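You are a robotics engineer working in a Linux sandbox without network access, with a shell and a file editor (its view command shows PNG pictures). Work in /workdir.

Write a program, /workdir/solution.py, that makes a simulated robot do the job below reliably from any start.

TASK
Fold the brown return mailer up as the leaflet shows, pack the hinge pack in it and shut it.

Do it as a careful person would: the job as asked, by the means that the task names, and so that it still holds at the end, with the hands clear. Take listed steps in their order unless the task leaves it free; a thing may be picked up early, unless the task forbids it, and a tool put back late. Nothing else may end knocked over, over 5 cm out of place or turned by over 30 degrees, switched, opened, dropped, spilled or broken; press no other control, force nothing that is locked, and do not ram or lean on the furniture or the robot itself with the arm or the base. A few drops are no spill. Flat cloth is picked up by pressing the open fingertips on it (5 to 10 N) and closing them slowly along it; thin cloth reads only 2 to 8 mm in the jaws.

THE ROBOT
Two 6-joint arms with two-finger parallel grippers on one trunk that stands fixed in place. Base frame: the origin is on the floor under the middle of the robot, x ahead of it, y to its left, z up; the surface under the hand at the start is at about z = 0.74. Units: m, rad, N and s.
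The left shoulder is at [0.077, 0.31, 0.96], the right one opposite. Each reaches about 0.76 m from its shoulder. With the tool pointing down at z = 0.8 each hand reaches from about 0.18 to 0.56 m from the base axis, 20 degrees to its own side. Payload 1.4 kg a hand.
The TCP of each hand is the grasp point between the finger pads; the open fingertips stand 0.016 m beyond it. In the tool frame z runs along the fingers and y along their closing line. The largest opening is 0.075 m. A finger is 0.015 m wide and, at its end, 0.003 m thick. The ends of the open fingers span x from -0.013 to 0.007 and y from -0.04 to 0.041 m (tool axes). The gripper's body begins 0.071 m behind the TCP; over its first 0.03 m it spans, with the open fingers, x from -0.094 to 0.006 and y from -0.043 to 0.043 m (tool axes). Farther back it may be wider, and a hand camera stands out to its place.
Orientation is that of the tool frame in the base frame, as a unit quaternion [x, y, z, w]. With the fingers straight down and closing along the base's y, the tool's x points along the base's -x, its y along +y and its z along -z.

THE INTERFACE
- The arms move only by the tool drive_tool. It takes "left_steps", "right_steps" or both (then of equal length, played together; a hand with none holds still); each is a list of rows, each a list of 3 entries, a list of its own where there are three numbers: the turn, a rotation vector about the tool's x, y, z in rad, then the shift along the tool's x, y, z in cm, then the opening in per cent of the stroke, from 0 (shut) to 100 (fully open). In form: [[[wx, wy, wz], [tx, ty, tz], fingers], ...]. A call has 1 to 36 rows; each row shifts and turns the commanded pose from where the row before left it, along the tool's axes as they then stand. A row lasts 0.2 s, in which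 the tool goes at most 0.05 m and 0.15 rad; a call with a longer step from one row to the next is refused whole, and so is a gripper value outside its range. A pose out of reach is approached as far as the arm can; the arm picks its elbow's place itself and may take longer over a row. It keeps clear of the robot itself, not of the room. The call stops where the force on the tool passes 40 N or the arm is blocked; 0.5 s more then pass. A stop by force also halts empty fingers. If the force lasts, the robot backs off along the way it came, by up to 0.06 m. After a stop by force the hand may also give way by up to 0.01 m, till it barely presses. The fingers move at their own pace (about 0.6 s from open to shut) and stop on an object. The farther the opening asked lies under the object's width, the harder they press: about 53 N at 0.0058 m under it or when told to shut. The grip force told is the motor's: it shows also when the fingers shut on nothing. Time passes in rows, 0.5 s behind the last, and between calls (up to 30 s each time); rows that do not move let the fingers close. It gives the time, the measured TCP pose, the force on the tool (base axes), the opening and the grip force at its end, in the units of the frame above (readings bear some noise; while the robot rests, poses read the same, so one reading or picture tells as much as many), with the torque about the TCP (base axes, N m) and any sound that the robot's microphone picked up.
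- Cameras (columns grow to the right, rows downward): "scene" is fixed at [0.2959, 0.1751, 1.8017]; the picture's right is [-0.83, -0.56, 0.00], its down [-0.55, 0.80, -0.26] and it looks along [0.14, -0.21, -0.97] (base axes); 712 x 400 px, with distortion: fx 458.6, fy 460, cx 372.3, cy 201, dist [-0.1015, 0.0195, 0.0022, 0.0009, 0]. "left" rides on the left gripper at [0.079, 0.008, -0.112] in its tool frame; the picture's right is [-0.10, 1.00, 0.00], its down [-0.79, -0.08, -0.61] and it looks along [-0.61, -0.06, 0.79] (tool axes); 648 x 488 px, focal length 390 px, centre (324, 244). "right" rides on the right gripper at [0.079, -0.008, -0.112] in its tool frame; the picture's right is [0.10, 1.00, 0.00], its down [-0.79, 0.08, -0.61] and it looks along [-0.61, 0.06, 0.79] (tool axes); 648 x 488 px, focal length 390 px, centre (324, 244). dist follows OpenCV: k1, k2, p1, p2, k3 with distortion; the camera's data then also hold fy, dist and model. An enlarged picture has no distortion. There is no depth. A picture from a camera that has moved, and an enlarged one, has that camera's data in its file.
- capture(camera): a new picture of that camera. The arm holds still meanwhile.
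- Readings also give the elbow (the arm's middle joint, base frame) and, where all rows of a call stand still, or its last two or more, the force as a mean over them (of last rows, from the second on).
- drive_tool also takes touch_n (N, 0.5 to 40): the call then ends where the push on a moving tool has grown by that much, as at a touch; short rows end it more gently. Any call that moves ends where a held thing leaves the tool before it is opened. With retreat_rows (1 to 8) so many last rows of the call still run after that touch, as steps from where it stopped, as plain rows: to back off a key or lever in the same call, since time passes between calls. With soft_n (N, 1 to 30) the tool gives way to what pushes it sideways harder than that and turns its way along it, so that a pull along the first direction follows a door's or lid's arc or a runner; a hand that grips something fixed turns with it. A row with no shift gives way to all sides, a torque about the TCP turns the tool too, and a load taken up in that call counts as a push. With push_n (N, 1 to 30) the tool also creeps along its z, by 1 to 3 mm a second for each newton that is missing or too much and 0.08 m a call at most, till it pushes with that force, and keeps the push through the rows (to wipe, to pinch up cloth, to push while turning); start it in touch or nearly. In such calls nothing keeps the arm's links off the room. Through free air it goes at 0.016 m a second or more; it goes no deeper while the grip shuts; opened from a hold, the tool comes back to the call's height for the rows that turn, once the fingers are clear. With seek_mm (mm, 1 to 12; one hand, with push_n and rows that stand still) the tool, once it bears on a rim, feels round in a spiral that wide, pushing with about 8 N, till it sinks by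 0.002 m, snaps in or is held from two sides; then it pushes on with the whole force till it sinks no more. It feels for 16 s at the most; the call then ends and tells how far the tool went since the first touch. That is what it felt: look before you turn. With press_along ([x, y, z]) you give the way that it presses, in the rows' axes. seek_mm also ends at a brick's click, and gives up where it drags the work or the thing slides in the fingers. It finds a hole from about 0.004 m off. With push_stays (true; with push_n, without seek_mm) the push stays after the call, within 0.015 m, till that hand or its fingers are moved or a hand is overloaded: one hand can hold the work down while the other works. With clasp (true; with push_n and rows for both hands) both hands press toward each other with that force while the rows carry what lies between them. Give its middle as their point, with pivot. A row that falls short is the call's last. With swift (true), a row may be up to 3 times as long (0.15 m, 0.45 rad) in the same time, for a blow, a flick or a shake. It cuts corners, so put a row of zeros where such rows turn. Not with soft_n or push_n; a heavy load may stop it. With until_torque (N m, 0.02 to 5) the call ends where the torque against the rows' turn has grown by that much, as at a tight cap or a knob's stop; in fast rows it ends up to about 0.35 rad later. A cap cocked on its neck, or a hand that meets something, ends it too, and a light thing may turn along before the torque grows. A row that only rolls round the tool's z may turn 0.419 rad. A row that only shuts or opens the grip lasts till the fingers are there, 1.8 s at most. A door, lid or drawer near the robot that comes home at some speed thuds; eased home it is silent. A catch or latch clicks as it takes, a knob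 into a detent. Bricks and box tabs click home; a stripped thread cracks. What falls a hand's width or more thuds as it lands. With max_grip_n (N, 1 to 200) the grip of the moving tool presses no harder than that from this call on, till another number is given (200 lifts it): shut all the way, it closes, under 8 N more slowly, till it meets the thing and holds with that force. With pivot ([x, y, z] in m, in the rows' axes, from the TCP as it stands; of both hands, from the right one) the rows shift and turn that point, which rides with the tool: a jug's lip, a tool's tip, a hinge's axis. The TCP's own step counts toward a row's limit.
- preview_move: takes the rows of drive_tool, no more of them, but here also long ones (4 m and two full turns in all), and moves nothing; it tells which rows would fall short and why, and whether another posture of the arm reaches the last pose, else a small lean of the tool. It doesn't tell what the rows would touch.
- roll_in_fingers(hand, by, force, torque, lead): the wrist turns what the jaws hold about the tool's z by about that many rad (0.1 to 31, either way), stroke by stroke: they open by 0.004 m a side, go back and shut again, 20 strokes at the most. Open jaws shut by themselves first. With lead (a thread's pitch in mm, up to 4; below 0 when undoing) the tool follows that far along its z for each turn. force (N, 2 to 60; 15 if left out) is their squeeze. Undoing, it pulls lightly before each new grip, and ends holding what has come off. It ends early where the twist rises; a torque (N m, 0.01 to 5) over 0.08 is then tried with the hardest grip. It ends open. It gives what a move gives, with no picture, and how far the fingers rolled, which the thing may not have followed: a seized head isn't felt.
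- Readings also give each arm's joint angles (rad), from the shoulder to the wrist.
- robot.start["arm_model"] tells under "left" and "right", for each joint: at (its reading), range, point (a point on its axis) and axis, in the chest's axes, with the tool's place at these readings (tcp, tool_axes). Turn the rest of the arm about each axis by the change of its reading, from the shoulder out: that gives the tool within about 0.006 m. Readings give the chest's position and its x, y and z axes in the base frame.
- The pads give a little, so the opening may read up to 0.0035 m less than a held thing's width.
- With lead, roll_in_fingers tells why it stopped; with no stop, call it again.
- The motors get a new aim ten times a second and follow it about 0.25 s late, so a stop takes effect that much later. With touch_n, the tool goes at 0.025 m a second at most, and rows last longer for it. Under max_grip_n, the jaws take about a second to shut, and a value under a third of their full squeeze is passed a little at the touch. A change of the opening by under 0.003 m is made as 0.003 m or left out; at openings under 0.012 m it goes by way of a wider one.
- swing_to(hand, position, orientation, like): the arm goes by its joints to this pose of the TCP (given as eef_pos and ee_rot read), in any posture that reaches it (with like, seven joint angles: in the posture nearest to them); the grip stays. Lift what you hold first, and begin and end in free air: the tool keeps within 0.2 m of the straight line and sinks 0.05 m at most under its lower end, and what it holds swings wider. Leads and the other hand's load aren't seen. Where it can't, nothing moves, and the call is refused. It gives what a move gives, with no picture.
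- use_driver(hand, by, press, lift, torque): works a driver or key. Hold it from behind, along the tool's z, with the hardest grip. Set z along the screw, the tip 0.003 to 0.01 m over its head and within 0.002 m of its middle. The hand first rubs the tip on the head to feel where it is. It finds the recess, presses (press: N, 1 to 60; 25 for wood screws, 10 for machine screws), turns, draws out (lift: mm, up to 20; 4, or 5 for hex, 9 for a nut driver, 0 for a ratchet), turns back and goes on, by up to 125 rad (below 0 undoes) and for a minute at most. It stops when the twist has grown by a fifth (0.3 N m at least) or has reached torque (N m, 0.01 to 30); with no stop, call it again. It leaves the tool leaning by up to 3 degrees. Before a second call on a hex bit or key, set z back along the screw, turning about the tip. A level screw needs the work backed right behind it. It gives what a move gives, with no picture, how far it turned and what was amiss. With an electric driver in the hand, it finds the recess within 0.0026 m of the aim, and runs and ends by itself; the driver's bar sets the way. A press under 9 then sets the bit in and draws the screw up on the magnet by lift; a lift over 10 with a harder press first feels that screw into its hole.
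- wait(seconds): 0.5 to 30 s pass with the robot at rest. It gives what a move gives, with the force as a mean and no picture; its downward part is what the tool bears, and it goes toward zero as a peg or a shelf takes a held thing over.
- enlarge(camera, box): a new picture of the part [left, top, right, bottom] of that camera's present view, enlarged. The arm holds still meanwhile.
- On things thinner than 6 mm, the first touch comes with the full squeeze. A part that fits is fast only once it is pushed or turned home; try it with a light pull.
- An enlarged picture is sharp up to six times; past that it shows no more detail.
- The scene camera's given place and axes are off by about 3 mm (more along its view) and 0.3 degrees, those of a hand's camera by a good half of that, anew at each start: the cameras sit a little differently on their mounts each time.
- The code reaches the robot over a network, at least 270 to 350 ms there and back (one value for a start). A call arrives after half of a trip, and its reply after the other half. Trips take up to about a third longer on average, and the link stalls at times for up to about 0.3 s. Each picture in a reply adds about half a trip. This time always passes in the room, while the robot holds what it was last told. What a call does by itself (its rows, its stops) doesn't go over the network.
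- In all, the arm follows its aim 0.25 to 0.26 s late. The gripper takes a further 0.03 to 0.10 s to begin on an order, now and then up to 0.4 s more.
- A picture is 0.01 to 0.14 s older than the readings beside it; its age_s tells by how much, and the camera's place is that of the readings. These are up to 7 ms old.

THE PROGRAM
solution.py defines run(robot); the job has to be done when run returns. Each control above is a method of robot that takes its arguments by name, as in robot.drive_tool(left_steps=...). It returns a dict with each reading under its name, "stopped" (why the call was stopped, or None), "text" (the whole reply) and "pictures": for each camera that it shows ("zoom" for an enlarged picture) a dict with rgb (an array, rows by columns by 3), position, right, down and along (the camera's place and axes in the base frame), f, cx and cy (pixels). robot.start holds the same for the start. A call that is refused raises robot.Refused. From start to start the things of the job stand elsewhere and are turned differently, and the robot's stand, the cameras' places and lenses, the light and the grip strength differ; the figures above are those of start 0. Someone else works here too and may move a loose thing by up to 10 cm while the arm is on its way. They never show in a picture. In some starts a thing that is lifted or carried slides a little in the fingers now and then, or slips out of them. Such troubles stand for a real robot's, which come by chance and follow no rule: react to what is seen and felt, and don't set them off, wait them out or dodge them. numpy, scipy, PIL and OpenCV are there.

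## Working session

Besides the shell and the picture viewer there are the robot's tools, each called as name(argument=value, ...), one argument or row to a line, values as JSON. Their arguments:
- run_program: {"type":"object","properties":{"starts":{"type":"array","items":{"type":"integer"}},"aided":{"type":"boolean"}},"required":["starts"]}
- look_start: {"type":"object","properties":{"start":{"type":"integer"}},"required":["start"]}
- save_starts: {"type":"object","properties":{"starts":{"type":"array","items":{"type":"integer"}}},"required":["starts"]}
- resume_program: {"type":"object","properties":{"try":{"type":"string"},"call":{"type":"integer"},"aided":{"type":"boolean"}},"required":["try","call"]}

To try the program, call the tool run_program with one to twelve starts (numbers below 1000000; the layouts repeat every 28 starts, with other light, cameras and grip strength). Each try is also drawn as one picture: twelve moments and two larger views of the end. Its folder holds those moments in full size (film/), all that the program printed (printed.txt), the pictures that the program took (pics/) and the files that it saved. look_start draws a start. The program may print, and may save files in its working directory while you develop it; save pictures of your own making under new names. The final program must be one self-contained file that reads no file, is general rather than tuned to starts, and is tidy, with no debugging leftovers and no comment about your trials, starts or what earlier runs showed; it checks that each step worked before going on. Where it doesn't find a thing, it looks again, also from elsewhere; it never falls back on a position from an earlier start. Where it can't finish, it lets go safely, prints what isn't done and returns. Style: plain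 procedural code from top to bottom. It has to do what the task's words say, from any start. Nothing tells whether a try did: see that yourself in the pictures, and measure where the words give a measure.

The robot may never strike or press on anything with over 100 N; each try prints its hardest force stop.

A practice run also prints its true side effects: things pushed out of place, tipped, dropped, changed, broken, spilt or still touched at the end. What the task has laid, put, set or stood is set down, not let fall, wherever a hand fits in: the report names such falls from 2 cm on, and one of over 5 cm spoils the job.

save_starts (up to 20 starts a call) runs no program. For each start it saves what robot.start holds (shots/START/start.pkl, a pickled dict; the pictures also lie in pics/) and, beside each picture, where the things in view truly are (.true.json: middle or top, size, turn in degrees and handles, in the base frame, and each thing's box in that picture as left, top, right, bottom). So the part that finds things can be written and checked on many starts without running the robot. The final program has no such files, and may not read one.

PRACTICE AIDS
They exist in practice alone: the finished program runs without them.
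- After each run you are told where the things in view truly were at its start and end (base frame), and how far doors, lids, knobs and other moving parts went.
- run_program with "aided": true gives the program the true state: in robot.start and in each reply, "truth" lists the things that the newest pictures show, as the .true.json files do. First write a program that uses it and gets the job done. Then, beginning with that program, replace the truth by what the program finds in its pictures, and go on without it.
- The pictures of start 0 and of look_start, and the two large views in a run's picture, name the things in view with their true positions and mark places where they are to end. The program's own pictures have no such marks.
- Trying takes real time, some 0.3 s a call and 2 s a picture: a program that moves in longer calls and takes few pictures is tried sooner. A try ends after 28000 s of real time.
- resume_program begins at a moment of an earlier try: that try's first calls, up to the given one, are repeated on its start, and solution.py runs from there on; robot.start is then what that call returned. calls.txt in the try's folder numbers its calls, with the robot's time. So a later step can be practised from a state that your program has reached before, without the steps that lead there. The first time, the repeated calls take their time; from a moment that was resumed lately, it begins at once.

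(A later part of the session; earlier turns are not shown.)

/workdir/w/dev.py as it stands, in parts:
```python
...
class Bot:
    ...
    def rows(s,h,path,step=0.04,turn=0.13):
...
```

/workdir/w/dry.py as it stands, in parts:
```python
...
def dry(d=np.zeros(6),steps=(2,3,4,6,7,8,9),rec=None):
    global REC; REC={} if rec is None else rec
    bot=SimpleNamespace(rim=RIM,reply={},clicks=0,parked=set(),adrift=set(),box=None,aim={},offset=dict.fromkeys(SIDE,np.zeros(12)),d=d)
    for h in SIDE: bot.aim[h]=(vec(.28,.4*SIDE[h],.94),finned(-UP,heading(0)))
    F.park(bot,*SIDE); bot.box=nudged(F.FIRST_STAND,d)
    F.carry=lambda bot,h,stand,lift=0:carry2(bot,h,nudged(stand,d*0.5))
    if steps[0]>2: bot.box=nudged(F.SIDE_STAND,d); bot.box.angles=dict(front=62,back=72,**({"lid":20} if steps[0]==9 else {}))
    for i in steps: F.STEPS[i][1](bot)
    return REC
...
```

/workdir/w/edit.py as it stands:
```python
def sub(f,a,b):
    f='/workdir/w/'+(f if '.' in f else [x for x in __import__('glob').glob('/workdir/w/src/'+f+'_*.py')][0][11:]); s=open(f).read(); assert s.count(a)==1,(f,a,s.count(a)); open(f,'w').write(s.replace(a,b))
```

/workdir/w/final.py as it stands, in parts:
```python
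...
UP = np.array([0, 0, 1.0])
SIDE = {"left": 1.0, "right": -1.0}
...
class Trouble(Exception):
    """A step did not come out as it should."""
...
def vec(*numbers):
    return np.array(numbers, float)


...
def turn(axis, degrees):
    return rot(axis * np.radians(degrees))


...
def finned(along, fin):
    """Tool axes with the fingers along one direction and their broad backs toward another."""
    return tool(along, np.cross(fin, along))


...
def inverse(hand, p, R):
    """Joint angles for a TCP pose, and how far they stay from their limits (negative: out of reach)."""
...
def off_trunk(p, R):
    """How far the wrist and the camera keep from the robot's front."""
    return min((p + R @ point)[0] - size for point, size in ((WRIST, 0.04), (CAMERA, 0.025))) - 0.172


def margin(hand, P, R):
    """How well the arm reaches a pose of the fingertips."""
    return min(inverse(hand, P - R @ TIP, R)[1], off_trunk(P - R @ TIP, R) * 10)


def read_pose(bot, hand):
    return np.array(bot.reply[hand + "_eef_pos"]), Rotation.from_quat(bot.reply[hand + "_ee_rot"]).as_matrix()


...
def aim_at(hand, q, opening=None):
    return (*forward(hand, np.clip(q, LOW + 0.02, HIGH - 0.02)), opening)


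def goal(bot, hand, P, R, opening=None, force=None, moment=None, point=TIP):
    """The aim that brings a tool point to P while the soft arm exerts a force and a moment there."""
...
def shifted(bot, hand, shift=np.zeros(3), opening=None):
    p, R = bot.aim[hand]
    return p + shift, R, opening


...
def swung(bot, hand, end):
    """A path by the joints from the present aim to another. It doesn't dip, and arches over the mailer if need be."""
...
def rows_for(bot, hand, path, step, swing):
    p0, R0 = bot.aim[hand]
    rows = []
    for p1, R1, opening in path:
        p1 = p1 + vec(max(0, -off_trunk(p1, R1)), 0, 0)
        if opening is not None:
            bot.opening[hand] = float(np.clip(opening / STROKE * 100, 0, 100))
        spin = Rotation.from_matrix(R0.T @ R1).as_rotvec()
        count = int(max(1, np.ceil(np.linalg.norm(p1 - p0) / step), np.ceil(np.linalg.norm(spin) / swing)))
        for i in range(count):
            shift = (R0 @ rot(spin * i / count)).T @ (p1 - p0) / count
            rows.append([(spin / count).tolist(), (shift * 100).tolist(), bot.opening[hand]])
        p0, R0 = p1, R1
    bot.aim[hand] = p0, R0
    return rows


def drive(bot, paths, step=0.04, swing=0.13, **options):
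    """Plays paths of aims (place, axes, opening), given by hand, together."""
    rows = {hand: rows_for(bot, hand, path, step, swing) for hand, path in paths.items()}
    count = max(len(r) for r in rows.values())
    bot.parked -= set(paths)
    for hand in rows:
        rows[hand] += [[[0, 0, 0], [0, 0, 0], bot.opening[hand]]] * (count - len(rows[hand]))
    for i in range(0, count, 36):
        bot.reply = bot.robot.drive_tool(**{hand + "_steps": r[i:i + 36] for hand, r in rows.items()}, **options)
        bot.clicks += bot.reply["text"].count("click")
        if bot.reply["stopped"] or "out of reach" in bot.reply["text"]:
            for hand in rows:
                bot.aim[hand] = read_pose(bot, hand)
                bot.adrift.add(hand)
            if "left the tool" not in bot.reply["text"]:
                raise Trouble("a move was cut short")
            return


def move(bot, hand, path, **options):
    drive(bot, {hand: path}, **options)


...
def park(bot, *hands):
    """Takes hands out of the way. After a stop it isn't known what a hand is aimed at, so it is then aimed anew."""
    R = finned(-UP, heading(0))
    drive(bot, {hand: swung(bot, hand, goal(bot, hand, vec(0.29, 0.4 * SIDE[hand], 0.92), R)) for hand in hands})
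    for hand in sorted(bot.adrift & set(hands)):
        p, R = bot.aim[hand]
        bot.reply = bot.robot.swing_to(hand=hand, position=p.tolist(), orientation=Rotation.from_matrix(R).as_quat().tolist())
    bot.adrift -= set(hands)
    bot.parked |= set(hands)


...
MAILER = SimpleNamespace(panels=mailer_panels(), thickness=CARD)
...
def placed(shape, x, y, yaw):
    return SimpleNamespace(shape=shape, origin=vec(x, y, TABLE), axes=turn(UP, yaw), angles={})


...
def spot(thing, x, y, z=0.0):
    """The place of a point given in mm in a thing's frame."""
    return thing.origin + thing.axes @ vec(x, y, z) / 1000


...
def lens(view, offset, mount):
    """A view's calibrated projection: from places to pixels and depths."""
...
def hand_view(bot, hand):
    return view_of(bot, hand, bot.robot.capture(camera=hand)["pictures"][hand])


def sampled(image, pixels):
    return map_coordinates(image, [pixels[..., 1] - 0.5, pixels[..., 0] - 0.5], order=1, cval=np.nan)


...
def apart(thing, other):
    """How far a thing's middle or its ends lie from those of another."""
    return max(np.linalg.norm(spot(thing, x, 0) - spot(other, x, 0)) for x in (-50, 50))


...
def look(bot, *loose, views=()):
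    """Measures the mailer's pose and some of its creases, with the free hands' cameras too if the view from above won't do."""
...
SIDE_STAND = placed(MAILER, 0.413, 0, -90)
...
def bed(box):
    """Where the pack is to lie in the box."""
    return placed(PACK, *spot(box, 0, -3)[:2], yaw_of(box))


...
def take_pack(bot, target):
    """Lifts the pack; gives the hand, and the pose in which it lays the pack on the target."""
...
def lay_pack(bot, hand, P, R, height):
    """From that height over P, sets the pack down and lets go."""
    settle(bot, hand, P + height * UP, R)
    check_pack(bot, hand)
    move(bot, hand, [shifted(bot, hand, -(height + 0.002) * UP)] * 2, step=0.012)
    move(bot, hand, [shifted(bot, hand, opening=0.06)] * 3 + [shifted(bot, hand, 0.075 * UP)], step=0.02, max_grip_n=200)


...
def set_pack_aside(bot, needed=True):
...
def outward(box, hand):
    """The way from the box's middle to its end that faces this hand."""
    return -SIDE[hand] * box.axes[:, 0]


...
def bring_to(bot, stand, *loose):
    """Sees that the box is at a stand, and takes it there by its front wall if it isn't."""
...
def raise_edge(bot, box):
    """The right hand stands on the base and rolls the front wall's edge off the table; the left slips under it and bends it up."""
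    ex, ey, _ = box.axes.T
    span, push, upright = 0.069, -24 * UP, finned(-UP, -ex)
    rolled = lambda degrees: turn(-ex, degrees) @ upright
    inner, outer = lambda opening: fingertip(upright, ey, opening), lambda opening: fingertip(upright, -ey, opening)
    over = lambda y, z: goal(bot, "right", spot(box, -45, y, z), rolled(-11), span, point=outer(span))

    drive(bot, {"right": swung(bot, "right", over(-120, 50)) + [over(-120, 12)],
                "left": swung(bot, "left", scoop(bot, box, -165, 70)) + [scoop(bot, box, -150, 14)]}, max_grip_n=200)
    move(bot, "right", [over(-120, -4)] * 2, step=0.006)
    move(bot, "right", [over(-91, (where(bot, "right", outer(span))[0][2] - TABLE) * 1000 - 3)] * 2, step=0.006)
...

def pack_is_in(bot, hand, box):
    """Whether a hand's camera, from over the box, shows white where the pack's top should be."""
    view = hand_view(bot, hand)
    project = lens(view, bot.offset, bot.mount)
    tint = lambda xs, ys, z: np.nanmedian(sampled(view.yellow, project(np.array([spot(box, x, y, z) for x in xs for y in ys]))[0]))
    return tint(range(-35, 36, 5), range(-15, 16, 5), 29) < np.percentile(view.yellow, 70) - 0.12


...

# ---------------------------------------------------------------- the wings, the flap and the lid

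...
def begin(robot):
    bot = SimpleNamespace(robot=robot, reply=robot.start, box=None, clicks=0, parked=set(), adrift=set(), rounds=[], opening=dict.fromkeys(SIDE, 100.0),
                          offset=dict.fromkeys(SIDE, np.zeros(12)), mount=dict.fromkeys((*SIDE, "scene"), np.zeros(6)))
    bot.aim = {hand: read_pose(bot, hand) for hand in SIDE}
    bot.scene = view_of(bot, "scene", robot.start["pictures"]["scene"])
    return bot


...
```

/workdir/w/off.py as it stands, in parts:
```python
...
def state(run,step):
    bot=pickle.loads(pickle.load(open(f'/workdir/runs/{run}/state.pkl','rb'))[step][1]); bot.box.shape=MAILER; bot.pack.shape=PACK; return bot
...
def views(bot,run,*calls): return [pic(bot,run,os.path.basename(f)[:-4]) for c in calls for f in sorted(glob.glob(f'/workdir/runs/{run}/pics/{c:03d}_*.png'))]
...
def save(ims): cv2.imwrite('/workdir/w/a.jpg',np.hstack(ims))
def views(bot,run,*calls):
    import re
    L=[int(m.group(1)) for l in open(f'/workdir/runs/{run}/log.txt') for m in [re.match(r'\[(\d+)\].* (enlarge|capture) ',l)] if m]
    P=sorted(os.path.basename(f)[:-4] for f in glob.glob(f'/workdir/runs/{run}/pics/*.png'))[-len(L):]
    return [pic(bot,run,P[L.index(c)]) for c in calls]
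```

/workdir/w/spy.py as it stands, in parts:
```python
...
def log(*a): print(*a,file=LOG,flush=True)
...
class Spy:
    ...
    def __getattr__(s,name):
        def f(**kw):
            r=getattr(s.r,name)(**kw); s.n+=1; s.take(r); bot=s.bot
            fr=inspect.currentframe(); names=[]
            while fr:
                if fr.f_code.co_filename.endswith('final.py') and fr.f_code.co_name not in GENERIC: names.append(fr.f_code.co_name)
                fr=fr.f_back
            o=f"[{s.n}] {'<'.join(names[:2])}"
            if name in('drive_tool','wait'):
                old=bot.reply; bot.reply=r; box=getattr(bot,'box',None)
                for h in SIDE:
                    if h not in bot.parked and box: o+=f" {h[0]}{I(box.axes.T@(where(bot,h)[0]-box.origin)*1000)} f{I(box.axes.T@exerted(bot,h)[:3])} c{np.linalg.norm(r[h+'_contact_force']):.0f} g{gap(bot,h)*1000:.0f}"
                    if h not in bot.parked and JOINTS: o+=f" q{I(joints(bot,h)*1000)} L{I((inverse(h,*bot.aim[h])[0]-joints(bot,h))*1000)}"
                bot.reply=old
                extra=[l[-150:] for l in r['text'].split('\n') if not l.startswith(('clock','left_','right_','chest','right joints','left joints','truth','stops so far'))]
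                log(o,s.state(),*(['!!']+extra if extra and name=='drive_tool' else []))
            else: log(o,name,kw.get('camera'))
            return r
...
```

run_program(
  starts=[0,2,8,4],
  aided=true,
)

```text
start 0: the program ran to its end; ended at 918 s after 436 calls; force stops 0; side effects: mailer left inner is still touched; picture: runs/076_start0/film.png
truly, at the start (base frame, m): brown return mailer middle [0.395, -0.1, 0.741], turned -95.0 degrees; hinge pack middle [0.508, 0.188, 0.753], turned -88.0 degrees; brown return mailer inside top [0.399, -0.101, 0.743], turned -95.0 degrees; brown return mailer right front ear middle [0.307, -0.207, 0.741], turned to -0.0 degrees (shut 90.0, open 0.0); brown return mailer front wall middle [0.315, -0.094, 0.741], turned to -0.0 degrees (shut 90.0, open 0.0); brown return mailer right outer wall middle [0.385, -0.22, 0.741], turned to -0.0 degrees (shut 90.0, open 0.0); brown return mailer right wall top middle [0.383, -0.25, 0.741], turned to 0.0 degrees (shut 90.0, open 0.0); brown return mailer right inner wall middle [0.381, -0.279, 0.741], turned to 0.0 degrees (shut 90.0, open 0.0); brown return mailer right back ear middle [0.465, -0.22, 0.741], turned to 0.0 degrees (shut 90.0, open 0.0); brown return mailer left front ear middle [0.325, 0.019, 0.741], turned to -0.0 degrees (shut 90.0, open 0.0); brown return mailer back wall middle [0.475, -0.107, 0.741], turned to -0.0 degrees (shut 90.0, open 0.0); brown return mailer left outer wall middle [0.404, 0.019, 0.741], turned to -0.0 degrees (shut 90.0, open 0.0); brown return mailer left wall top middle [0.406, 0.049, 0.741], turned to 0.0 degrees (shut 90.0, open 0.0); brown return mailer right lid wing middle [0.547, -0.214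, 0.741], turned to 0.0 degrees (shut 90.0, open 0.0); brown return mailer left back ear middle [0.483, 0.007, 0.741], turned to 0.0 degrees (shut 90.0, open 0.0); brown return mailer lid middle [0.554, -0.113, 0.741], turned to -0.0 degrees (shut 90.0, open 0.0)
truly, at the end (base frame, m): brown return mailer middle [0.388, 0.019, 0.741], turned -68.0 degrees; hinge pack middle [0.402, 0.01, 0.756], turned -71.0 degrees; brown return mailer inside top [0.391, 0.02, 0.743], turned -68.0 degrees; brown return mailer left inner wall middle [0.356, 0.099, 0.769], turned to 96.6 degrees (shut 90.0, open 0.0); brown return mailer left outer wall middle [0.353, 0.106, 0.768], turned to 89.5 degrees (shut 90.0, open 0.0); brown return mailer left wall top middle [0.354, 0.103, 0.795], turned to 82.6 degrees (shut 90.0, open 0.0); brown return mailer front wall middle [0.337, -0.001, 0.768], turned to 89.1 degrees (shut 90.0, open 0.0); brown return mailer back wall middle [0.438, 0.039, 0.768], turned to 89.8 degrees (shut 90.0, open 0.0); brown return mailer left lid wing middle [0.401, 0.133, 0.848], turned to -1.4 degrees (shut 90.0, open 0.0); brown return mailer lid middle [0.439, 0.039, 0.847], turned to -0.5 degrees (shut 90.0, open 0.0); brown return mailer right front ear middle [0.393, -0.076, 0.767], turned to 89.5 degrees (shut 90.0, open 0.0); brown return mailer right inner wall middle [0.42, -0.061, 0.77], turned to 97.8 degrees (shut 90.0, open 0.0); brown return mailer right wall top middle [0.421, -0.065, 0.795], turned to 81.3 degrees (shut 90.0, open 0.0); brown return mailer right outer wall middle [0.422, -0.068, 0.768], turned to 89.5 degrees (shut 90.0, open 0.0); brown return mailer right back ear middle [0.45, -0.053, 0.767], turned to 89.5 degrees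 (shut 90.0, open 0.0); brown return mailer right lid wing middle [0.454, -0.049, 0.848], turned to 73.1 degrees (shut 90.0, open 0.0)
truly, parts that move: brown return mailer right front ear turns from 90 (shut) to 0 (open) degrees: -0 at the start, -0 to 169.3 on the way, 89.5 at the end; brown return mailer front wall turns from 90 (shut) to 0 (open) degrees: -0 at the start, -0.1 to 114.5 on the way, 89.1 at the end; brown return mailer right outer wall turns from 90 (shut) to 0 (open) degrees: -0 at the start, -0 to 90.5 on the way, 89.5 at the end; brown return mailer right wall top turns from 90 (shut) to 0 (open) degrees: 0 at the start, 0 to 99.1 on the way, 81.3 at the end; brown return mailer right inner wall turns from 90 (shut) to 0 (open) degrees: 0 at the start, 0 to 106.7 on the way, 97.8 at the end; brown return mailer right back ear turns from 90 (shut) to 0 (open) degrees: 0 at the start, -22.7 to 146.6 on the way, 89.5 at the end; brown return mailer left front ear turns from 90 (shut) to 0 (open) degrees: -0 at the start, -0 to 169.6 on the way, 89.5 at the end; brown return mailer back wall turns from 90 (shut) to 0 (open) degrees: -0 at the start, -0 to 146 on the way, 89.8 at the end
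TROUBLE 7 the card isn't in the jaws
TROUBLE 7 the card isn't in the jaws
TROUBLE 7 the card isn't in the jaws

start 2: the program ran to its end; ended at 889 s after 428 calls; force stops 0; side effects: none; picture: runs/076_start2/film.png
truly, at the start (base frame, m): brown return mailer middle [0.363, -0.149, 0.741], turned 15.0 degrees; hinge pack middle [0.574, 0.07, 0.753], turned -89.0 degrees; brown return mailer inside top [0.362, -0.145, 0.743], turned 15.0 degrees; brown return mailer left front ear middle [0.273, -0.254, 0.741], turned to -0.0 degrees (shut 90.0, open 0.0); brown return mailer front wall middle [0.383, -0.226, 0.741], turned to 0.0 degrees (shut 90.0, open 0.0); brown return mailer left outer wall middle [0.247, -0.179, 0.741], turned to -0.0 degrees (shut 90.0, open 0.0); brown return mailer left wall top middle [0.218, -0.186, 0.741], turned to -0.0 degrees (shut 90.0, open 0.0); brown return mailer left inner wall middle [0.19, -0.194, 0.741], turned to -0.0 degrees (shut 90.0, open 0.0); brown return mailer left back ear middle [0.233, -0.1, 0.741], turned to 0.0 degrees (shut 90.0, open 0.0); brown return mailer back wall middle [0.343, -0.071, 0.741], turned to -0.0 degrees (shut 90.0, open 0.0); brown return mailer right front ear middle [0.493, -0.197, 0.741], turned to -0.0 degrees (shut 90.0, open 0.0); brown return mailer right outer wall middle [0.479, -0.119, 0.741], turned to -0.0 degrees (shut 90.0, open 0.0); brown return mailer right wall top middle [0.508, -0.111, 0.741], turned to 0.0 degrees (shut 90.0, open 0.0); brown return mailer right back ear middle [0.453, -0.044, 0.741], turned to 0.0 degrees (shut 90.0, open 0.0); brown return mailer left lid wing middle [0.225, -0.019, 0.741], turned to 0.0 degrees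 (shut 90.0, open 0.0); brown return mailer lid middle [0.323, 0.006, 0.741], turned to -0.0 degrees (shut 90.0, open 0.0)
truly, at the end (base frame, m): brown return mailer middle [0.374, -0.147, 0.741], turned -34.0 degrees; hinge pack middle [0.43, 0.003, 0.753], turned -89.0 degrees; brown return mailer inside top [0.376, -0.144, 0.743], turned -34.0 degrees; brown return mailer front wall middle [0.344, -0.192, 0.768], turned to 89.6 degrees (shut 90.0, open 0.0); brown return mailer right wall top middle [0.449, -0.198, 0.795], turned to 79.9 degrees (shut 90.0, open 0.0); brown return mailer right inner wall middle [0.446, -0.196, 0.77], turned to 99.2 degrees (shut 90.0, open 0.0); brown return mailer right outer wall middle [0.451, -0.2, 0.768], turned to 89.6 degrees (shut 90.0, open 0.0); brown return mailer tuck flap middle [0.4, -0.108, 0.922], turned to 1.4 degrees (shut 90.0, open 0.0); brown return mailer right lid wing middle [0.486, -0.162, 0.848], turned to 0.1 degrees (shut 90.0, open 0.0); brown return mailer lid middle [0.402, -0.105, 0.847], turned to 1.3 degrees (shut 90.0, open 0.0); brown return mailer left wall top middle [0.299, -0.097, 0.795], turned to 81.1 degrees (shut 90.0, open 0.0); brown return mailer left inner wall middle [0.302, -0.099, 0.77], turned to 98.0 degrees (shut 90.0, open 0.0); brown return mailer left outer wall middle [0.297, -0.095, 0.768], turned to 89.5 degrees (shut 90.0, open 0.0); brown return mailer back wall middle [0.404, -0.103, 0.768], turned to 91.1 degrees (shut 90.0, open 0.0); brown return mailer left lid wing middle [0.318, -0.049, 0.848], turned to 1.4 degrees (shut 90.0, open 0.0)
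truly, parts that move: brown return mailer left front ear turns from 90 (shut) to 0 (open) degrees: -0 at the start, -0 to 166.7 on the way, 89.5 at the end; brown return mailer front wall turns from 90 (shut) to 0 (open) degrees: 0 at the start, -0.1 to 113.8 on the way, 89.6 at the end; brown return mailer left outer wall turns from 90 (shut) to 0 (open) degrees: -0 at the start, -0 to 90.7 on the way, 89.5 at the end; brown return mailer left wall top turns from 90 (shut) to 0 (open) degrees: -0 at the start, -0.1 to 94.4 on the way, 81.1 at the end; brown return mailer left inner wall turns from 90 (shut) to 0 (open) degrees: -0 at the start, -0 to 108.4 on the way, 98 at the end; brown return mailer left back ear turns from 90 (shut) to 0 (open) degrees: 0 at the start, -19.6 to 148.2 on the way, 89.5 at the end; brown return mailer back wall turns from 90 (shut) to 0 (open) degrees: -0 at the start, -0.1 to 145.2 on the way, 91.1 at the end; brown return mailer right front ear turns from 90 (shut) to 0 (open) degrees: -0 at the start, -0 to 167.8 on the way, 89.6 at the end
TROUBLE 6 the box doesn't come to its place
TROUBLE 6 the box doesn't come to its place
TROUBLE 6 the box doesn't come to its place

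start 8: the program ran to its end; ended at 894 s after 433 calls; force stops 2, the hardest at 40 N; side effects: none; picture: runs/076_start8/film.png
truly, at the start (base frame, m): brown return mailer middle [0.399, -0.235, 0.741], turned -112.0 degrees; hinge pack middle [0.533, 0.016, 0.753], turned -88.0 degrees; brown return mailer inside top [0.403, -0.237, 0.743], turned -112.0 degrees; brown return mailer right front ear middle [0.283, -0.311, 0.741], turned to -0.0 degrees (shut 90.0, open 0.0); brown return mailer right outer wall middle [0.354, -0.346, 0.741], turned to -0.0 degrees (shut 90.0, open 0.0); brown return mailer right wall top middle [0.343, -0.374, 0.741], turned to 0.0 degrees (shut 90.0, open 0.0); brown return mailer right inner wall middle [0.332, -0.401, 0.741], turned to 0.0 degrees (shut 90.0, open 0.0); brown return mailer front wall middle [0.325, -0.205, 0.741], turned to -0.0 degrees (shut 90.0, open 0.0); brown return mailer right back ear middle [0.43, -0.37, 0.741], turned to 0.0 degrees (shut 90.0, open 0.0); brown return mailer back wall middle [0.474, -0.266, 0.741], turned to -0.0 degrees (shut 90.0, open 0.0); brown return mailer right lid wing middle [0.51, -0.389, 0.741], turned to 0.0 degrees (shut 90.0, open 0.0); brown return mailer left front ear middle [0.368, -0.1, 0.741], turned to -0.0 degrees (shut 90.0, open 0.0); brown return mailer left outer wall middle [0.444, -0.124, 0.741], turned to -0.0 degrees (shut 90.0, open 0.0); brown return mailer lid middle [0.547, -0.295, 0.741], turned to -0.0 degrees (shut 90.0, open 0.0); brown return mailer left back ear middle [0.515, -0.16, 0.741], turned to 0.0 degrees (shut 90.0, open 0.0); brown return mailer left wall top middle [0.455, -0.096, 0.741], turned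 to 0.0 degrees (shut 90.0, open 0.0)
truly, at the end (base frame, m): brown return mailer middle [0.351, -0.121, 0.741], turned -31.0 degrees; hinge pack middle [0.406, -0.003, 0.753], turned -91.0 degrees; brown return mailer inside top [0.353, -0.118, 0.743], turned -31.0 degrees; brown return mailer front wall middle [0.322, -0.168, 0.768], turned to 89.4 degrees (shut 90.0, open 0.0); brown return mailer right wall top middle [0.428, -0.168, 0.795], turned to 77.8 degrees (shut 90.0, open 0.0); brown return mailer right inner wall middle [0.424, -0.167, 0.77], turned to 101.2 degrees (shut 90.0, open 0.0); brown return mailer right outer wall middle [0.43, -0.17, 0.768], turned to 89.6 degrees (shut 90.0, open 0.0); brown return mailer tuck flap middle [0.375, -0.081, 0.922], turned to 1.0 degrees (shut 90.0, open 0.0); brown return mailer right lid wing middle [0.463, -0.131, 0.848], turned to 0.4 degrees (shut 90.0, open 0.0); brown return mailer lid middle [0.377, -0.078, 0.847], turned to 1.5 degrees (shut 90.0, open 0.0); brown return mailer left wall top middle [0.274, -0.074, 0.795], turned to 80.8 degrees (shut 90.0, open 0.0); brown return mailer left inner wall middle [0.277, -0.076, 0.77], turned to 98.3 degrees (shut 90.0, open 0.0); brown return mailer left outer wall middle [0.271, -0.073, 0.768], turned to 89.5 degrees (shut 90.0, open 0.0); brown return mailer back wall middle [0.379, -0.076, 0.768], turned to 90.9 degrees (shut 90.0, open 0.0); brown return mailer left lid wing middle [0.291, -0.026, 0.848], turned to 1.4 degrees (shut 90.0, open 0.0); island right top drawer middle [0.601, 0.464, 0.65], slid to 0.0 (shut 0.0, open 0.351)
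truly, parts that move: brown return mailer right front ear turns from 90 (shut) to 0 (open) degrees: -0 at the start, -0 to 169 on the way, 89.5 at the end; brown return mailer right outer wall turns from 90 (shut) to 0 (open) degrees: -0 at the start, -2.2 to 90.5 on the way, 89.6 at the end; brown return mailer right wall top turns from 90 (shut) to 0 (open) degrees: 0 at the start, -9.1 to 99.1 on the way, 77.8 at the end; brown return mailer right inner wall turns from 90 (shut) to 0 (open) degrees: 0 at the start, -8.1 to 106.3 on the way, 101.2 at the end; brown return mailer front wall turns from 90 (shut) to 0 (open) degrees: -0 at the start, -0 to 114.7 on the way, 89.4 at the end; brown return mailer right back ear turns from 90 (shut) to 0 (open) degrees: 0 at the start, -20.9 to 150.8 on the way, 89.5 at the end; brown return mailer back wall turns from 90 (shut) to 0 (open) degrees: -0 at the start, -0 to 145.3 on the way, 90.9 at the end; brown return mailer right lid wing turns from 90 (shut) to 0 (open) degrees: 0 at the start, 0 to 2.9 on the way, 0.4 at the end
TROUBLE 2 a move was cut short
TROUBLE 5 a move was cut short
TROUBLE 5 a move was cut short
TROUBLE 6 the box doesn't come to its place
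TROUBLE 6 the box doesn't come to its place
TROUBLE 6 the box doesn't come to its place

start 4: the program ran to its end; ended at 1169 s after 569 calls; force stops 1, the hardest at 40 N; side effects: none; picture: runs/076_start4/film.png
truly, at the start (base frame, m): brown return mailer middle [0.474, -0.082, 0.741], turned -94.0 degrees; hinge pack middle [0.659, 0.146, 0.753], turned -92.0 degrees; brown return mailer inside top [0.478, -0.082, 0.743], turned -94.0 degrees; brown return mailer right front ear middle [0.386, -0.189, 0.741], turned to -0.0 degrees (shut 90.0, open 0.0); brown return mailer front wall middle [0.394, -0.076, 0.741], turned to 0.0 degrees (shut 90.0, open 0.0); brown return mailer right outer wall middle [0.465, -0.202, 0.741], turned to -0.0 degrees (shut 90.0, open 0.0); brown return mailer right wall top middle [0.462, -0.232, 0.741], turned to 0.0 degrees (shut 90.0, open 0.0); brown return mailer left front ear middle [0.404, 0.037, 0.741], turned to -0.0 degrees (shut 90.0, open 0.0); brown return mailer right inner wall middle [0.46, -0.261, 0.741], turned to 0.0 degrees (shut 90.0, open 0.0); brown return mailer left outer wall middle [0.483, 0.037, 0.741], turned to -0.0 degrees (shut 90.0, open 0.0); brown return mailer right back ear middle [0.544, -0.201, 0.741], turned to 0.0 degrees (shut 90.0, open 0.0); brown return mailer back wall middle [0.554, -0.088, 0.741], turned to -0.0 degrees (shut 90.0, open 0.0); brown return mailer left wall top middle [0.485, 0.067, 0.741], turned to 0.0 degrees (shut 90.0, open 0.0); brown return mailer left inner wall middle [0.487, 0.096, 0.741], turned to 0.0 degrees (shut 90.0, open 0.0); brown return mailer left back ear middle [0.561, 0.025, 0.741], turned to 0.0 degrees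 (shut 90.0, open 0.0); brown return mailer right lid wing middle [0.626, -0.195, 0.741], turned to 0.0 degrees (shut 90.0, open 0.0)
truly, at the end (base frame, m): brown return mailer middle [0.421, -0.009, 0.741], turned -150.0 degrees; hinge pack middle [0.435, -0.031, 0.756], turned -150.0 degrees; brown return mailer inside top [0.423, -0.012, 0.743], turned -150.0 degrees; brown return mailer right wall top middle [0.343, -0.053, 0.795], turned to 80.6 degrees (shut 90.0, open 0.0); brown return mailer right outer wall middle [0.34, -0.055, 0.768], turned to 89.5 degrees (shut 90.0, open 0.0); brown return mailer right inner wall middle [0.346, -0.051, 0.77], turned to 98.5 degrees (shut 90.0, open 0.0); brown return mailer right lid wing middle [0.35, -0.049, 0.773], turned to 88.8 degrees (shut 90.0, open 0.0); brown return mailer front wall middle [0.394, 0.039, 0.768], turned to 89.2 degrees (shut 90.0, open 0.0); brown return mailer back wall middle [0.448, -0.055, 0.768], turned to 91.3 degrees (shut 90.0, open 0.0); brown return mailer tuck flap middle [0.396, 0.036, 0.767], turned to 88.2 degrees (shut 90.0, open 0.0); brown return mailer left front ear middle [0.484, 0.063, 0.767], turned to 89.5 degrees (shut 90.0, open 0.0); brown return mailer lid middle [0.421, -0.009, 0.792], turned to 91.3 degrees (shut 90.0, open 0.0); brown return mailer left wall top middle [0.5, 0.036, 0.795], turned to 81.9 degrees (shut 90.0, open 0.0); brown return mailer left lid wing middle [0.493, 0.032, 0.773], turned to 88.8 degrees (shut 90.0, open 0.0); brown return mailer left inner wall middle [0.496, 0.034, 0.769], turned to 97.3 degrees (shut 90.0, open 0.0)
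truly, parts that move: brown return mailer right front ear turns from 90 (shut) to 0 (open) degrees: -0 at the start, -0 to 162.5 on the way, 89.5 at the end; brown return mailer front wall turns from 90 (shut) to 0 (open) degrees: 0 at the start, 0 to 114.2 on the way, 89.2 at the end; brown return mailer right outer wall turns from 90 (shut) to 0 (open) degrees: -0 at the start, -0.6 to 90.5 on the way, 89.5 at the end; brown return mailer right wall top turns from 90 (shut) to 0 (open) degrees: 0 at the start, -0.1 to 99.3 on the way, 80.6 at the end; brown return mailer left front ear turns from 90 (shut) to 0 (open) degrees: -0 at the start, -0 to 165.1 on the way, 89.5 at the end; brown return mailer right inner wall turns from 90 (shut) to 0 (open) degrees: 0 at the start, 0 to 109.8 on the way, 98.5 at the end; brown return mailer left outer wall turns from 90 (shut) to 0 (open) degrees: -0 at the start, -0 to 90.5 on the way, 89.5 at the end; brown return mailer right back ear turns from 90 (shut) to 0 (open) degrees: 0 at the start, -24.7 to 147.1 on the way, 89.5 at the end
TROUBLE 2 a move was cut short
DONE
```

```bash
cd /workdir; for s in 0 2 8 4; do echo "# $s"; grep -E 'TROUBLE|!!|STEP [5-9]' runs/076_start$s/log.txt | grep -v 'heard: click' | sed -E 's/ (L|R)(BE|FE|IW|OW|WT|LW)=-?[0-9]+//g' | cut -c1-290 | head -14; done
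```

```text
# 0
[343] trace<roll_side l(-97 -7 15) f(-0 2 -12) c2 g9 r(78 -6 16) f(-3 5 -5) c1 g24 F=90 |414 -2 742 y-89 t0 P543,273,753,y-90,t0 !! stopped in row 1 (right hand): the held thing left the tool; the commanded pose is now the measured one
== STEP 5 pack the hinge pack after call 354
== STEP 6 fold the right wing after call 374
== STEP 7 fold the left wing after call 412
== TROUBLE fold the left wing : the card isn't in the jaws @ fold_wing bring_to take_front pinch check_card
== TROUBLE fold the left wing : the card isn't in the jaws @ fold_wing bring_to take_front pinch check_card
== TROUBLE fold the left wing : the card isn't in the jaws @ fold_wing bring_to take_front pinch check_card
# 2
[389] trace<roll_side l(-93 -7 16) f(-2 0 -12) c1 g9 r(80 -7 15) f(-3 2 -5) c1 g24 F=90 |417 -3 741 y-89 t0 P580,216,753,y-30,t0 !! stopped in row 1 (right hand): the held thing left the tool; the commanded pose is now the measured one
== STEP 5 pack the hinge pack after call 400
== STEP 6 fold the right wing after call 422
== TROUBLE fold the right wing : the box doesn't come to its place @ fold_wing bring_to
== TROUBLE fold the right wing : the box doesn't come to its place @ fold_wing bring_to
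== TROUBLE fold the right wing : the box doesn't come to its place @ fold_wing bring_to
# 8
[188] withdraw<let_go l(62 -72 71) f(-3 -24 21) c3 g28 B=72 F=55 |417 -10 741 y-115 t0 P640,180,753,y-1,t0 !! left hand out of reach, approached as far as the arm can: row 4 (row 4: joint 6 at its end (1 is at the shoulder); short by 0.02 m and 0.017 rad)
== TROUBLE raise the front and the back wall : a move was cut short @ raise_walls let_go withdraw move drive
[190] withdraw<let_go l(59 -88 96) f(-5 -32 28) c6 g52 B=72 F=55 |417 -10 741 y-115 t0 P640,180,753,y-1,t0 !! left hand out of reach, approached as far as the arm can: row 3 (row 3: joint 6 at its end (1 is at the shoulder); short by 0.011 m and 0.017 rad)
== STEP 5 pack the hinge pack after call 377
[381] take_pack<stow_pack l(-228 172 86) f(15 71 2) c1 g75 B=89 F=89 |407 -4 741 y-92 t0 P598,148,753,y0,t0 !!  row 12 (left hand): the force on the tool passed its limit at 40 N (the readings are from after the stop); the commanded pose is now the measured one
== TROUBLE pack the hinge pack : a move was cut short @ stow_pack take_pack move drive
[405] take_pack<stow_pack l(-229 175 86) f(13 64 1) c2 g75 B=89 F=89 |407 -4 741 y-92 t0 P641,183,753,y-1,t0 !!  row 12 (left hand): the force on the tool passed its limit at 40 N (the readings are from after the stop); the commanded pose is now the measured one
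== TROUBLE pack the hinge pack : a move was cut short @ stow_pack take_pack move drive
== STEP 6 fold the right wing after call 427
== TROUBLE fold the right wing : the box doesn't come to its place @ fold_wing bring_to
== TROUBLE fold the right wing : the box doesn't come to its place @ fold_wing bring_to
== TROUBLE fold the right wing : the box doesn't come to its place @ fold_wing bring_to
# 4
[136] raise_edge<catch_front l(74 -143 36) f(-4 4 -4) c1 g45 r(-44 -72 4) f(-1 -0 -26) c4 g64  |374 -167 741 y-180 t0 P544,268,753,y-90,t0 !!  row 2 (right hand): the force on the tool passed its limit at 40 N (the readings are from after the stop); the commanded pose is now the measured o
== TROUBLE raise the front and the back wall : a move was cut short @ raise_walls catch_front raise_edge move drive
== STEP 5 pack the hinge pack after call 399
== STEP 6 fold the right wing after call 416
== STEP 7 fold the left wing after call 455
== STEP 8 fold the flap after call 490
== STEP 9 shut the lid after call 513
```

```bash
cd /workdir; cat > w/S <<'E'
#!/bin/bash
# S run from to [extra sed] : terse log lines between two call numbers
awk -v a=$2 -v b=$3 '/^\[/{n=substr($1,2)+0} n>=a&&n<=b' /workdir/runs/$1/log.txt | grep -vE ' (enlarge|capture) ' | sed -E "s/ (L|R)(BE|FE|IW|OW|WT)=(7[7-9]|8[0-9]|9[0-9]|10[01])//g; s/ (B|F)=(8[89]|9[01])//g; s/<[a-z_]+ / /; s/ 741 y/ y/; s/ t0//; s/; the commanded.*//; s/ \(the readings.*//; $4" | cut -c1-200
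E
chmod +x w/S; w/S 076_start2 400 424; w/S 076_start8 378 383
```

```text
[400] park swing_to None
== STEP 5 pack the hinge pack after call 400
  PACK at 577 216 y149 err 4.2 0.5 y-0.9 sh0.65
  SEEN at 417 9 y-90 err -0.1 0.1 y0.2 sh1.01 n146 lid=-2 // 
[404] take_pack l(-201 168 128) f(16 90 14) c9 g75 |424 10 y-90 P580,216,753,y-30,t0
[406] take_pack l(-201 164 122) f(13 72 10) c3 g75 |424 10 y-90 P580,216,753,y-30,t0
[408] come_to l(-191 181 88) f(10 56 -1) c2 g75 |424 10 y-90 P580,216,753,y-30,t0
[409] trace l(-203 154 37) f(4 29 -9) c8 g75 |424 10 y-90 P580,216,753,y-30,t0
[410] trace l(-207 149 32) f(1 18 -9) c10 g75 |424 10 y-90 P580,216,753,y-30,t0
[411] trace l(-211 149 31) f(1 20 -8) c3 g75 |424 10 y-90 P580,216,753,y-30,t0
[412] take_pack l(-207 159 13) f(0 12 -11) c2 g52 |424 10 y-90 P580,218,753,y-30,t0
[413] take_pack l(-191 174 92) f(11 64 4) c5 g52 |424 10 y-90 P594,200,830,y-29,t9
[414] stow_pack l(19 19 131) f(29 34 -2) c10 g52 |389 -132 y-45 P441,-9,871,y-89,t14
[415] trace l(1 -4 77) f(21 25 -7) c2 g52 |374 -147 y-34 P418,9,817,y-90,t4
[416] trace l(1 -0 80) f(12 15 -8) c9 g52 |374 -147 y-34 P421,9,819,y-89,t5
[417] trace l(-0 -2 81) f(14 17 -8) c2 g52 |374 -147 y-34 P419,11,820,y-89,t5
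[418] lay_pack l(7 8 15) f(-0 0 -14) c2 g52 |374 -147 y-34 P430,3,755,y-89,t5
[419] lay_pack l(-1 -1 85) f(17 20 -7) c2 g60 |374 -147 y-34 P430,3,753,y-89,t0
[420] stow_pack l(-1 -42 113) f(19 20 -6) c7 g60 |374 -147 y-34 P430,3,753,y-89,t0
[422] park l(-376 -114 164) f(-10 62 34) c5 g60 |374 -147 y-34 P430,3,753,y-89,t0
== STEP 6 fold the right wing after call 422
  weak fit sh0.28 n50 [1.  0.9]
  weak fit sh0.17 n26 [3.  3.2]
[424] hand_views l(-75 -98 268) f(37 79 52) c5 g0 |374 -147 y-34 P430,3,753,y-89,t0
  PACK at 647 186 y-0 err -0.5 1.0 y0.6 sh0.80
  SEEN at 412 -0 y-91 err -2.0 -1.5 y0.8 sh0.92 n151 lid=-1 // 
[381] take_pack l(-228 172 86) f(15 71 2) c1 g75 |407 -4 y-92 P598,148,753,y0,t0 !!  row 12 (left hand): the force on the tool passed its limit at 40 N
== TROUBLE pack the hinge pack : a move was cut short @ stow_pack take_pack move drive
[382] let_go l(-228 172 86) f(0 0 0) c0 g75 |407 -4 y-92 P595,146,753,y0,t0
[383] withdraw l(-233 147 136) f(-1 -5 -0) c2 g75 |407 -4 y-92 P595,146,753,y0,t0
```

```bash
cd /workdir; w/S 076_start4 131 150 's/ P5.*,t0//' | cut -c1-130; grep -c 'left the tool' runs/076_start*/log.txt; w/S 076_start0 376 416 's/ P4[0-9]+,.*//' | grep -E 'SEEN|come_to|pinch|let_go|take_flap' | cut -c1-130 | head
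```

```text
  SEEN at 375 -162 y-180 err 0.8 1.5 y-0.2 sh0.70 n141 // 
[132] raise_edge l(74 -142 35) f(-5 4 -3) c5 g45 r(-45 -87 20) f(-1 -1 -0) c1 g69  |375 -166 742 y-180
[133] raise_edge l(74 -142 36) f(-5 4 -3) c1 g45 r(-45 -88 8) f(1 1 -2) c2 g69  |375 -166 742 y-180
[134] raise_edge l(74 -142 36) f(-5 4 -3) c2 g45 r(-48 -72 7) f(11 9 -0) c4 g69  |375 -166 742 y-180
[135] raise_edge l(74 -142 36) f(-5 4 -3) c2 g45 r(-47 -73 -0) f(7 4 -22) c24 g69  |375 -166 y-180
[136] raise_edge l(74 -143 36) f(-4 4 -4) c1 g45 r(-44 -72 4) f(-1 -0 -26) c4 g64  |374 -167 y-180 !!  row 2 (right hand): the for
== TROUBLE raise the front and the back wall : a move was cut short @ raise_walls catch_front raise_edge move drive
[137] let_go l(75 -145 34) f(-3 2 -1) c1 g70 r(-48 -74 4) f(4 2 0) c2 g64  |374 -167 y-180
[138] withdraw l(78 -199 64) f(-2 2 -1) c4 g70 r(-48 -74 4) f(4 2 0) c2 g64  |374 -167 y-180
[139] park l(86 -562 178) f(-3 2 2) c1 g70 r(-48 -74 3) f(4 2 1) c1 g64  |374 -167 y-180
[140] let_go r(-52 -76 3) f(-3 -2 0) c1 g75  |374 -177 742 y179
[141] withdraw r(-53 -77 55) f(4 2 3) c6 g75  |374 -177 742 y179
[142] park r(84 238 172) f(-12 7 11) c3 g75  |374 -177 742 y179
[143] park swing_to None
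  weak fit sh0.68 n139 [0.7 0.5]
  SEEN at 374 -173 y179 err 0.2 1.0 y-0.0 sh0.68 n139 // 
[145] slide_blank r(39 282 13) f(-0 -1 -1) c2 g0  |374 -177 742 y179
[146] slide_blank r(38 282 2) f(0 -1 -3) c4 g0  |374 -177 742 y179
[147] slide_blank r(29 253 1) f(-4 -3 -4) c6 g0  |375 -168 742 y180
[148] slide_blank r(31 253 58) f(-2 0 2) c2 g0  |375 -167 742 y179
[149] park r(82 230 179) f(4 -3 -1) c5 g0  |375 -167 742 y179
runs/076_start0/log.txt:1
runs/076_start2/log.txt:1
runs/076_start4/log.txt:0
runs/076_start8/log.txt:0
[376] come_to l(-23 65 241) f(11 86 22) c5 g50 |421 3 y-88
[380] pinch l(-30 55 179) f(8 70 11) c1 g2 |420 3 742 y-88
[382] come_to l(-38 53 180) f(8 64 9) c3 g2 r(117 79 117) f(-1 -2 1) c6 g0 |417 7 742 y-85
[406] let_go l(-33 66 233) f(11 76 18) c1 g27 RLW=73 |463 -1 y-83
  SEEN at 461 -3 y-83 err 0.9 1.5 y-0.0 sh0.99 n322 lid=2 right wing=75 // RLW=73 
  SEEN at 457 -4 y-83 err -3.0 1.0 y0.3 sh1.05 n135 lid=-0 // RLW=73 
[414] come_to l(-23 -23 71) f(10 22 -11) c3 g34 |463 -1 y-83
```

```bash
cd /workdir/w; python3 - <<'E'
from edit import sub
sub('a','''        p1 = p1 + vec(max(0, -off_trunk(p1, R1)), 0, 0)
''','''        p1, R1, _ = aim_at(hand, inverse(hand, p1 + vec(max(0, -off_trunk(p1, R1)), 0, 0), R1)[0])
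''')
sub('a','''    for i in range(0, count, 36):
        bot.reply = bot.robot.drive_tool(**{hand + "_steps": r[i:i + 36] for hand, r in rows.items()}, **options)
        bot.clicks += bot.reply["text"].count("click")
        if bot.reply["stopped"] or "out of reach" in bot.reply["text"]:
            for hand in rows:
                bot.aim[hand] = read_pose(bot, hand)
                bot.adrift.add(hand)
            if "left the tool" not in bot.reply["text"]:
                raise Trouble("a move was cut short")
            return
''','''    idle = {hand: (read_pose(bot, hand), [(*bot.aim[hand], None)]) for hand in SIDE if hand not in paths}
    for i in range(0, count, 36):
        bot.reply = bot.robot.drive_tool(**{hand + "_steps": r[i:i + 36] for hand, r in rows.items()}, **options)
        text = bot.reply["text"]
        bot.clicks += text.count("click")
        if bot.reply["stopped"] or "out of reach" in text:
            bot.aim.update({hand: read_pose(bot, hand) for hand in rows})
            if "now the measured one" in text:
                bot.aim.update({hand: stood for hand, (stood, _) in idle.items()})
            if "left the tool" not in text:
                raise Trouble("a move was cut short")
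            for hand in idle.keys() - bot.parked:
                move(bot, hand, idle[hand][1], step=0.015)
            return
''')
sub('a','''    """Plays paths of aims (place, axes, opening), given by hand, together."""''','''    """Plays paths of aims (place, axes, opening), given by hand, together. A stop takes back the aims of both hands."""''')
sub('a','''    """Takes hands out of the way. After a stop it isn't known what a hand is aimed at, so it is then aimed anew."""''','''    """Takes hands out of the way, and aims them there outright, since steps add up their errors."""''')
sub('a','''    for hand in sorted(bot.adrift & set(hands)):
        p, R = bot.aim[hand]
        bot.reply = bot.robot.swing_to(hand=hand, position=p.tolist(), orientation=Rotation.from_matrix(R).as_quat().tolist())
    bot.adrift -= set(hands)
''','''    for hand in hands:
        p, R = bot.aim[hand]
        bot.reply = bot.robot.swing_to(hand=hand, position=p.tolist(), orientation=Rotation.from_matrix(R).as_quat().tolist())
''')
sub('g','parked=set(), adrift=set(), ','parked=set(), ')
sub('e','0.069, -24 * UP','0.069, -22 * UP')
s=open('src/f_lid.py').read()
a=s.index('def pack_is_in'); b=s.index('# ---------------------------------------------------------------- the wings')
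s=s[:a]+'''def pack_is_in(bot):
    """Whether the left hand's camera, looking along the box, shows white where the pack's top should be."""
    box = bring_to(bot, SIDE_STAND, "lid")
    out = outward(box, "left")
    move(bot, "left", swung(bot, "left", goal(bot, "left", box.origin + 0.17 * out + 0.17 * UP, finned(-UP, -out), 0)))
    view = hand_view(bot, "left")
    park(bot, "left")
    top = np.array([spot(box, x, y, 29) for x in range(-35, 36, 5) for y in range(-15, 16, 5)])
    return np.nanmedian(sampled(view.yellow, lens(view, bot.offset, bot.mount)(top)[0])) < np.percentile(view.yellow, 70) - 0.12


def stow_pack(bot):
    if pack_is_in(bot):
        return
    set_pack_aside(bot)
    box = bring_to(bot, SIDE_STAND, "lid")
    hand, P, R = take_pack(bot, bed(box))
    if apart(look(bot, "lid"), box) > 0.006:
        raise Trouble("the box has been moved")
    front = -box.axes[:, 1]
    R = turn(np.cross(UP, front), 4) @ R
    move(bot, hand, [shifted(bot, hand, 0.05 * UP)] + [goal(bot, hand, P + shift, R) for shift in (
        0.1 * UP + 0.05 * front + 0.16 * outward(box, hand), 0.09 * UP + 0.04 * front, 0.07 * UP)], step=0.025)
    lay_pack(bot, hand, P, R, 0.07)
    move(bot, hand, [shifted(bot, hand, 0.03 * UP + 0.04 * front)], step=0.02)
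    park(bot, hand)
    if not pack_is_in(bot):
        raise Trouble("the hinge pack isn't seen in the box")


'''+s[b:]
open('src/f_lid.py','w').write(s)
sub('spy.py',"else: log(o,name,kw.get('camera'))","elif name!='swing_to': log(o,name,kw.get('camera'))")
sub('dry.py','bot=SimpleNamespace(rim=RIM,','bot=SimpleNamespace(robot=SimpleNamespace(swing_to=lambda **k:bot.reply),rim=RIM,')
E
./mk; python3 - <<'E'
from final import *
for d in product((-.014,.014),(-.014,.014),(-5,5)):
    box=placed(MAILER,.413+d[0],d[1],-90+d[2]); out=outward(box,'left'); print(round(margin('left',box.origin+.17*out+.17*UP,finned(-UP,-out)),2),end=' ')
E
cd ..; grep STEP runs/076_start[028]/log.txt | grep 'STEP 4'; w/sol "'076_start2',4,tries=2"
```

```text
0.31 0.34 0.33 0.36 0.25 0.29 0.28 0.32 runs/076_start0/log.txt:== STEP 4 fold the right ears and side wall after call 265
runs/076_start2/log.txt:== STEP 4 fold the right ears and side wall after call 311
runs/076_start8/log.txt:== STEP 4 fold the right ears and side wall after call 284
```

resume_program(
  try="076_start2",
  call=311,
  aided=true,
)

```text
start 2: the program ran to its end; ended at 1150 s after 263 calls; force stops 0; side effects: none; picture: runs/077_start2/film.png
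truly, at the start (base frame, m): brown return mailer middle [0.363, -0.149, 0.741], turned 15.0 degrees; hinge pack middle [0.574, 0.07, 0.753], turned -89.0 degrees; brown return mailer inside top [0.362, -0.145, 0.743], turned 15.0 degrees; brown return mailer left front ear middle [0.273, -0.254, 0.741], turned to -0.0 degrees (shut 90.0, open 0.0); brown return mailer front wall middle [0.383, -0.226, 0.741], turned to 0.0 degrees (shut 90.0, open 0.0); brown return mailer left outer wall middle [0.247, -0.179, 0.741], turned to -0.0 degrees (shut 90.0, open 0.0); brown return mailer left wall top middle [0.218, -0.186, 0.741], turned to -0.0 degrees (shut 90.0, open 0.0); brown return mailer left inner wall middle [0.19, -0.194, 0.741], turned to -0.0 degrees (shut 90.0, open 0.0); brown return mailer left back ear middle [0.233, -0.1, 0.741], turned to 0.0 degrees (shut 90.0, open 0.0); brown return mailer back wall middle [0.343, -0.071, 0.741], turned to -0.0 degrees (shut 90.0, open 0.0); brown return mailer right front ear middle [0.493, -0.197, 0.741], turned to -0.0 degrees (shut 90.0, open 0.0); brown return mailer right outer wall middle [0.479, -0.119, 0.741], turned to -0.0 degrees (shut 90.0, open 0.0); brown return mailer right wall top middle [0.508, -0.111, 0.741], turned to 0.0 degrees (shut 90.0, open 0.0); brown return mailer right back ear middle [0.453, -0.044, 0.741], turned to 0.0 degrees (shut 90.0, open 0.0); brown return mailer left lid wing middle [0.225, -0.019, 0.741], turned to 0.0 degrees (shut 90.0, open 0.0); brown return mailer lid middle [0.323, 0.006, 0.741], turned to -0.0 degrees (shut 90.0, open 0.0)
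truly, at the end (base frame, m): brown return mailer middle [0.431, -0.009, 0.741], turned -151.0 degrees; hinge pack middle [0.58, 0.216, 0.753], turned -30.0 degrees; brown return mailer inside top [0.433, -0.012, 0.743], turned -151.0 degrees; brown return mailer right wall top middle [0.352, -0.052, 0.795], turned to 80.3 degrees (shut 90.0, open 0.0); brown return mailer right outer wall middle [0.349, -0.053, 0.768], turned to 89.5 degrees (shut 90.0, open 0.0); brown return mailer right inner wall middle [0.356, -0.05, 0.77], turned to 98.8 degrees (shut 90.0, open 0.0); brown return mailer right lid wing middle [0.359, -0.048, 0.773], turned to 88.8 degrees (shut 90.0, open 0.0); brown return mailer back wall middle [0.457, -0.056, 0.768], turned to 91.3 degrees (shut 90.0, open 0.0); brown return mailer front wall middle [0.405, 0.039, 0.768], turned to 89.2 degrees (shut 90.0, open 0.0); brown return mailer tuck flap middle [0.407, 0.036, 0.767], turned to 88.3 degrees (shut 90.0, open 0.0); brown return mailer lid middle [0.432, -0.009, 0.792], turned to 91.3 degrees (shut 90.0, open 0.0); brown return mailer left wall top middle [0.511, 0.034, 0.795], turned to 81.5 degrees (shut 90.0, open 0.0)
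truly, parts that move: brown return mailer left front ear turns from 90 (shut) to 0 (open) degrees: -0 at the start, -0 to 166.7 on the way, 89.5 at the end; brown return mailer front wall turns from 90 (shut) to 0 (open) degrees: 0 at the start, -0.1 to 113.8 on the way, 89.2 at the end; brown return mailer left outer wall turns from 90 (shut) to 0 (open) degrees: -0 at the start, -0 to 90.7 on the way, 89.5 at the end; brown return mailer left wall top turns from 90 (shut) to 0 (open) degrees: -0 at the start, -0.1 to 94.4 on the way, 81.5 at the end; brown return mailer left inner wall turns from 90 (shut) to 0 (open) degrees: -0 at the start, -0 to 108.4 on the way, 97.6 at the end; brown return mailer left back ear turns from 90 (shut) to 0 (open) degrees: 0 at the start, -19.6 to 148.2 on the way, 89.5 at the end; brown return mailer back wall turns from 90 (shut) to 0 (open) degrees: -0 at the start, -0.1 to 145.2 on the way, 91.3 at the end; brown return mailer right front ear turns from 90 (shut) to 0 (open) degrees: -0 at the start, -0 to 166.7 on the way, 89.5 at the end
DONE
```

```bash
cd /workdir/w; grep -n 'pack_is_in' ../runs/077_start2/log.txt | cut -c1-120; python3 - <<'E'
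from off import *
import re
bot=state('077_start2',5)
c=int([l for l in open('/workdir/runs/077_start2/log.txt') if 'pack_is_in capture' in l or ('capture' in l and 'pack_is_in' in l)][0].split(']')[0][1:])
v=views(bot,'077_start2',c)[0]; box=state('077_start2',6).box
top=np.array([spot(box,x,y,29) for x in range(-35,36,5) for y in range(-15,16,5)]); px=lens(v,bot.offset,bot.mount)(top)[0]
im=np.ascontiguousarray(v.rgb[...,::-1])
for p in px: cv2.circle(im,tuple(int(x) for x in p),1,(0,0,255),-1)
print(np.nanmedian(sampled(v.yellow,px)),np.percentile(v.yellow,[30,50,70,90])); save([im])
E
```

```text
99:[407] pack_is_in<stow_pack l(-171 -0 172) f(2 1 -0) c5 g0 B=89 F=90 LBE=90 LFE=90 LIW=98 LOW=90 LWT=81 RIW=99 RWT=80 
100:[408] pack_is_in<stow_pack capture left
101:[409] park<pack_is_in l(-394 -119 180) f(-0 -4 -2) c3 g0 LBE=90 LFE=90 LIW=98 LOW=90 LWT=81 RBE=90 RFE=90 RIW=99 ROW
0.008217425 [0.02613802 0.16939402 0.1897769  0.27099781]
```

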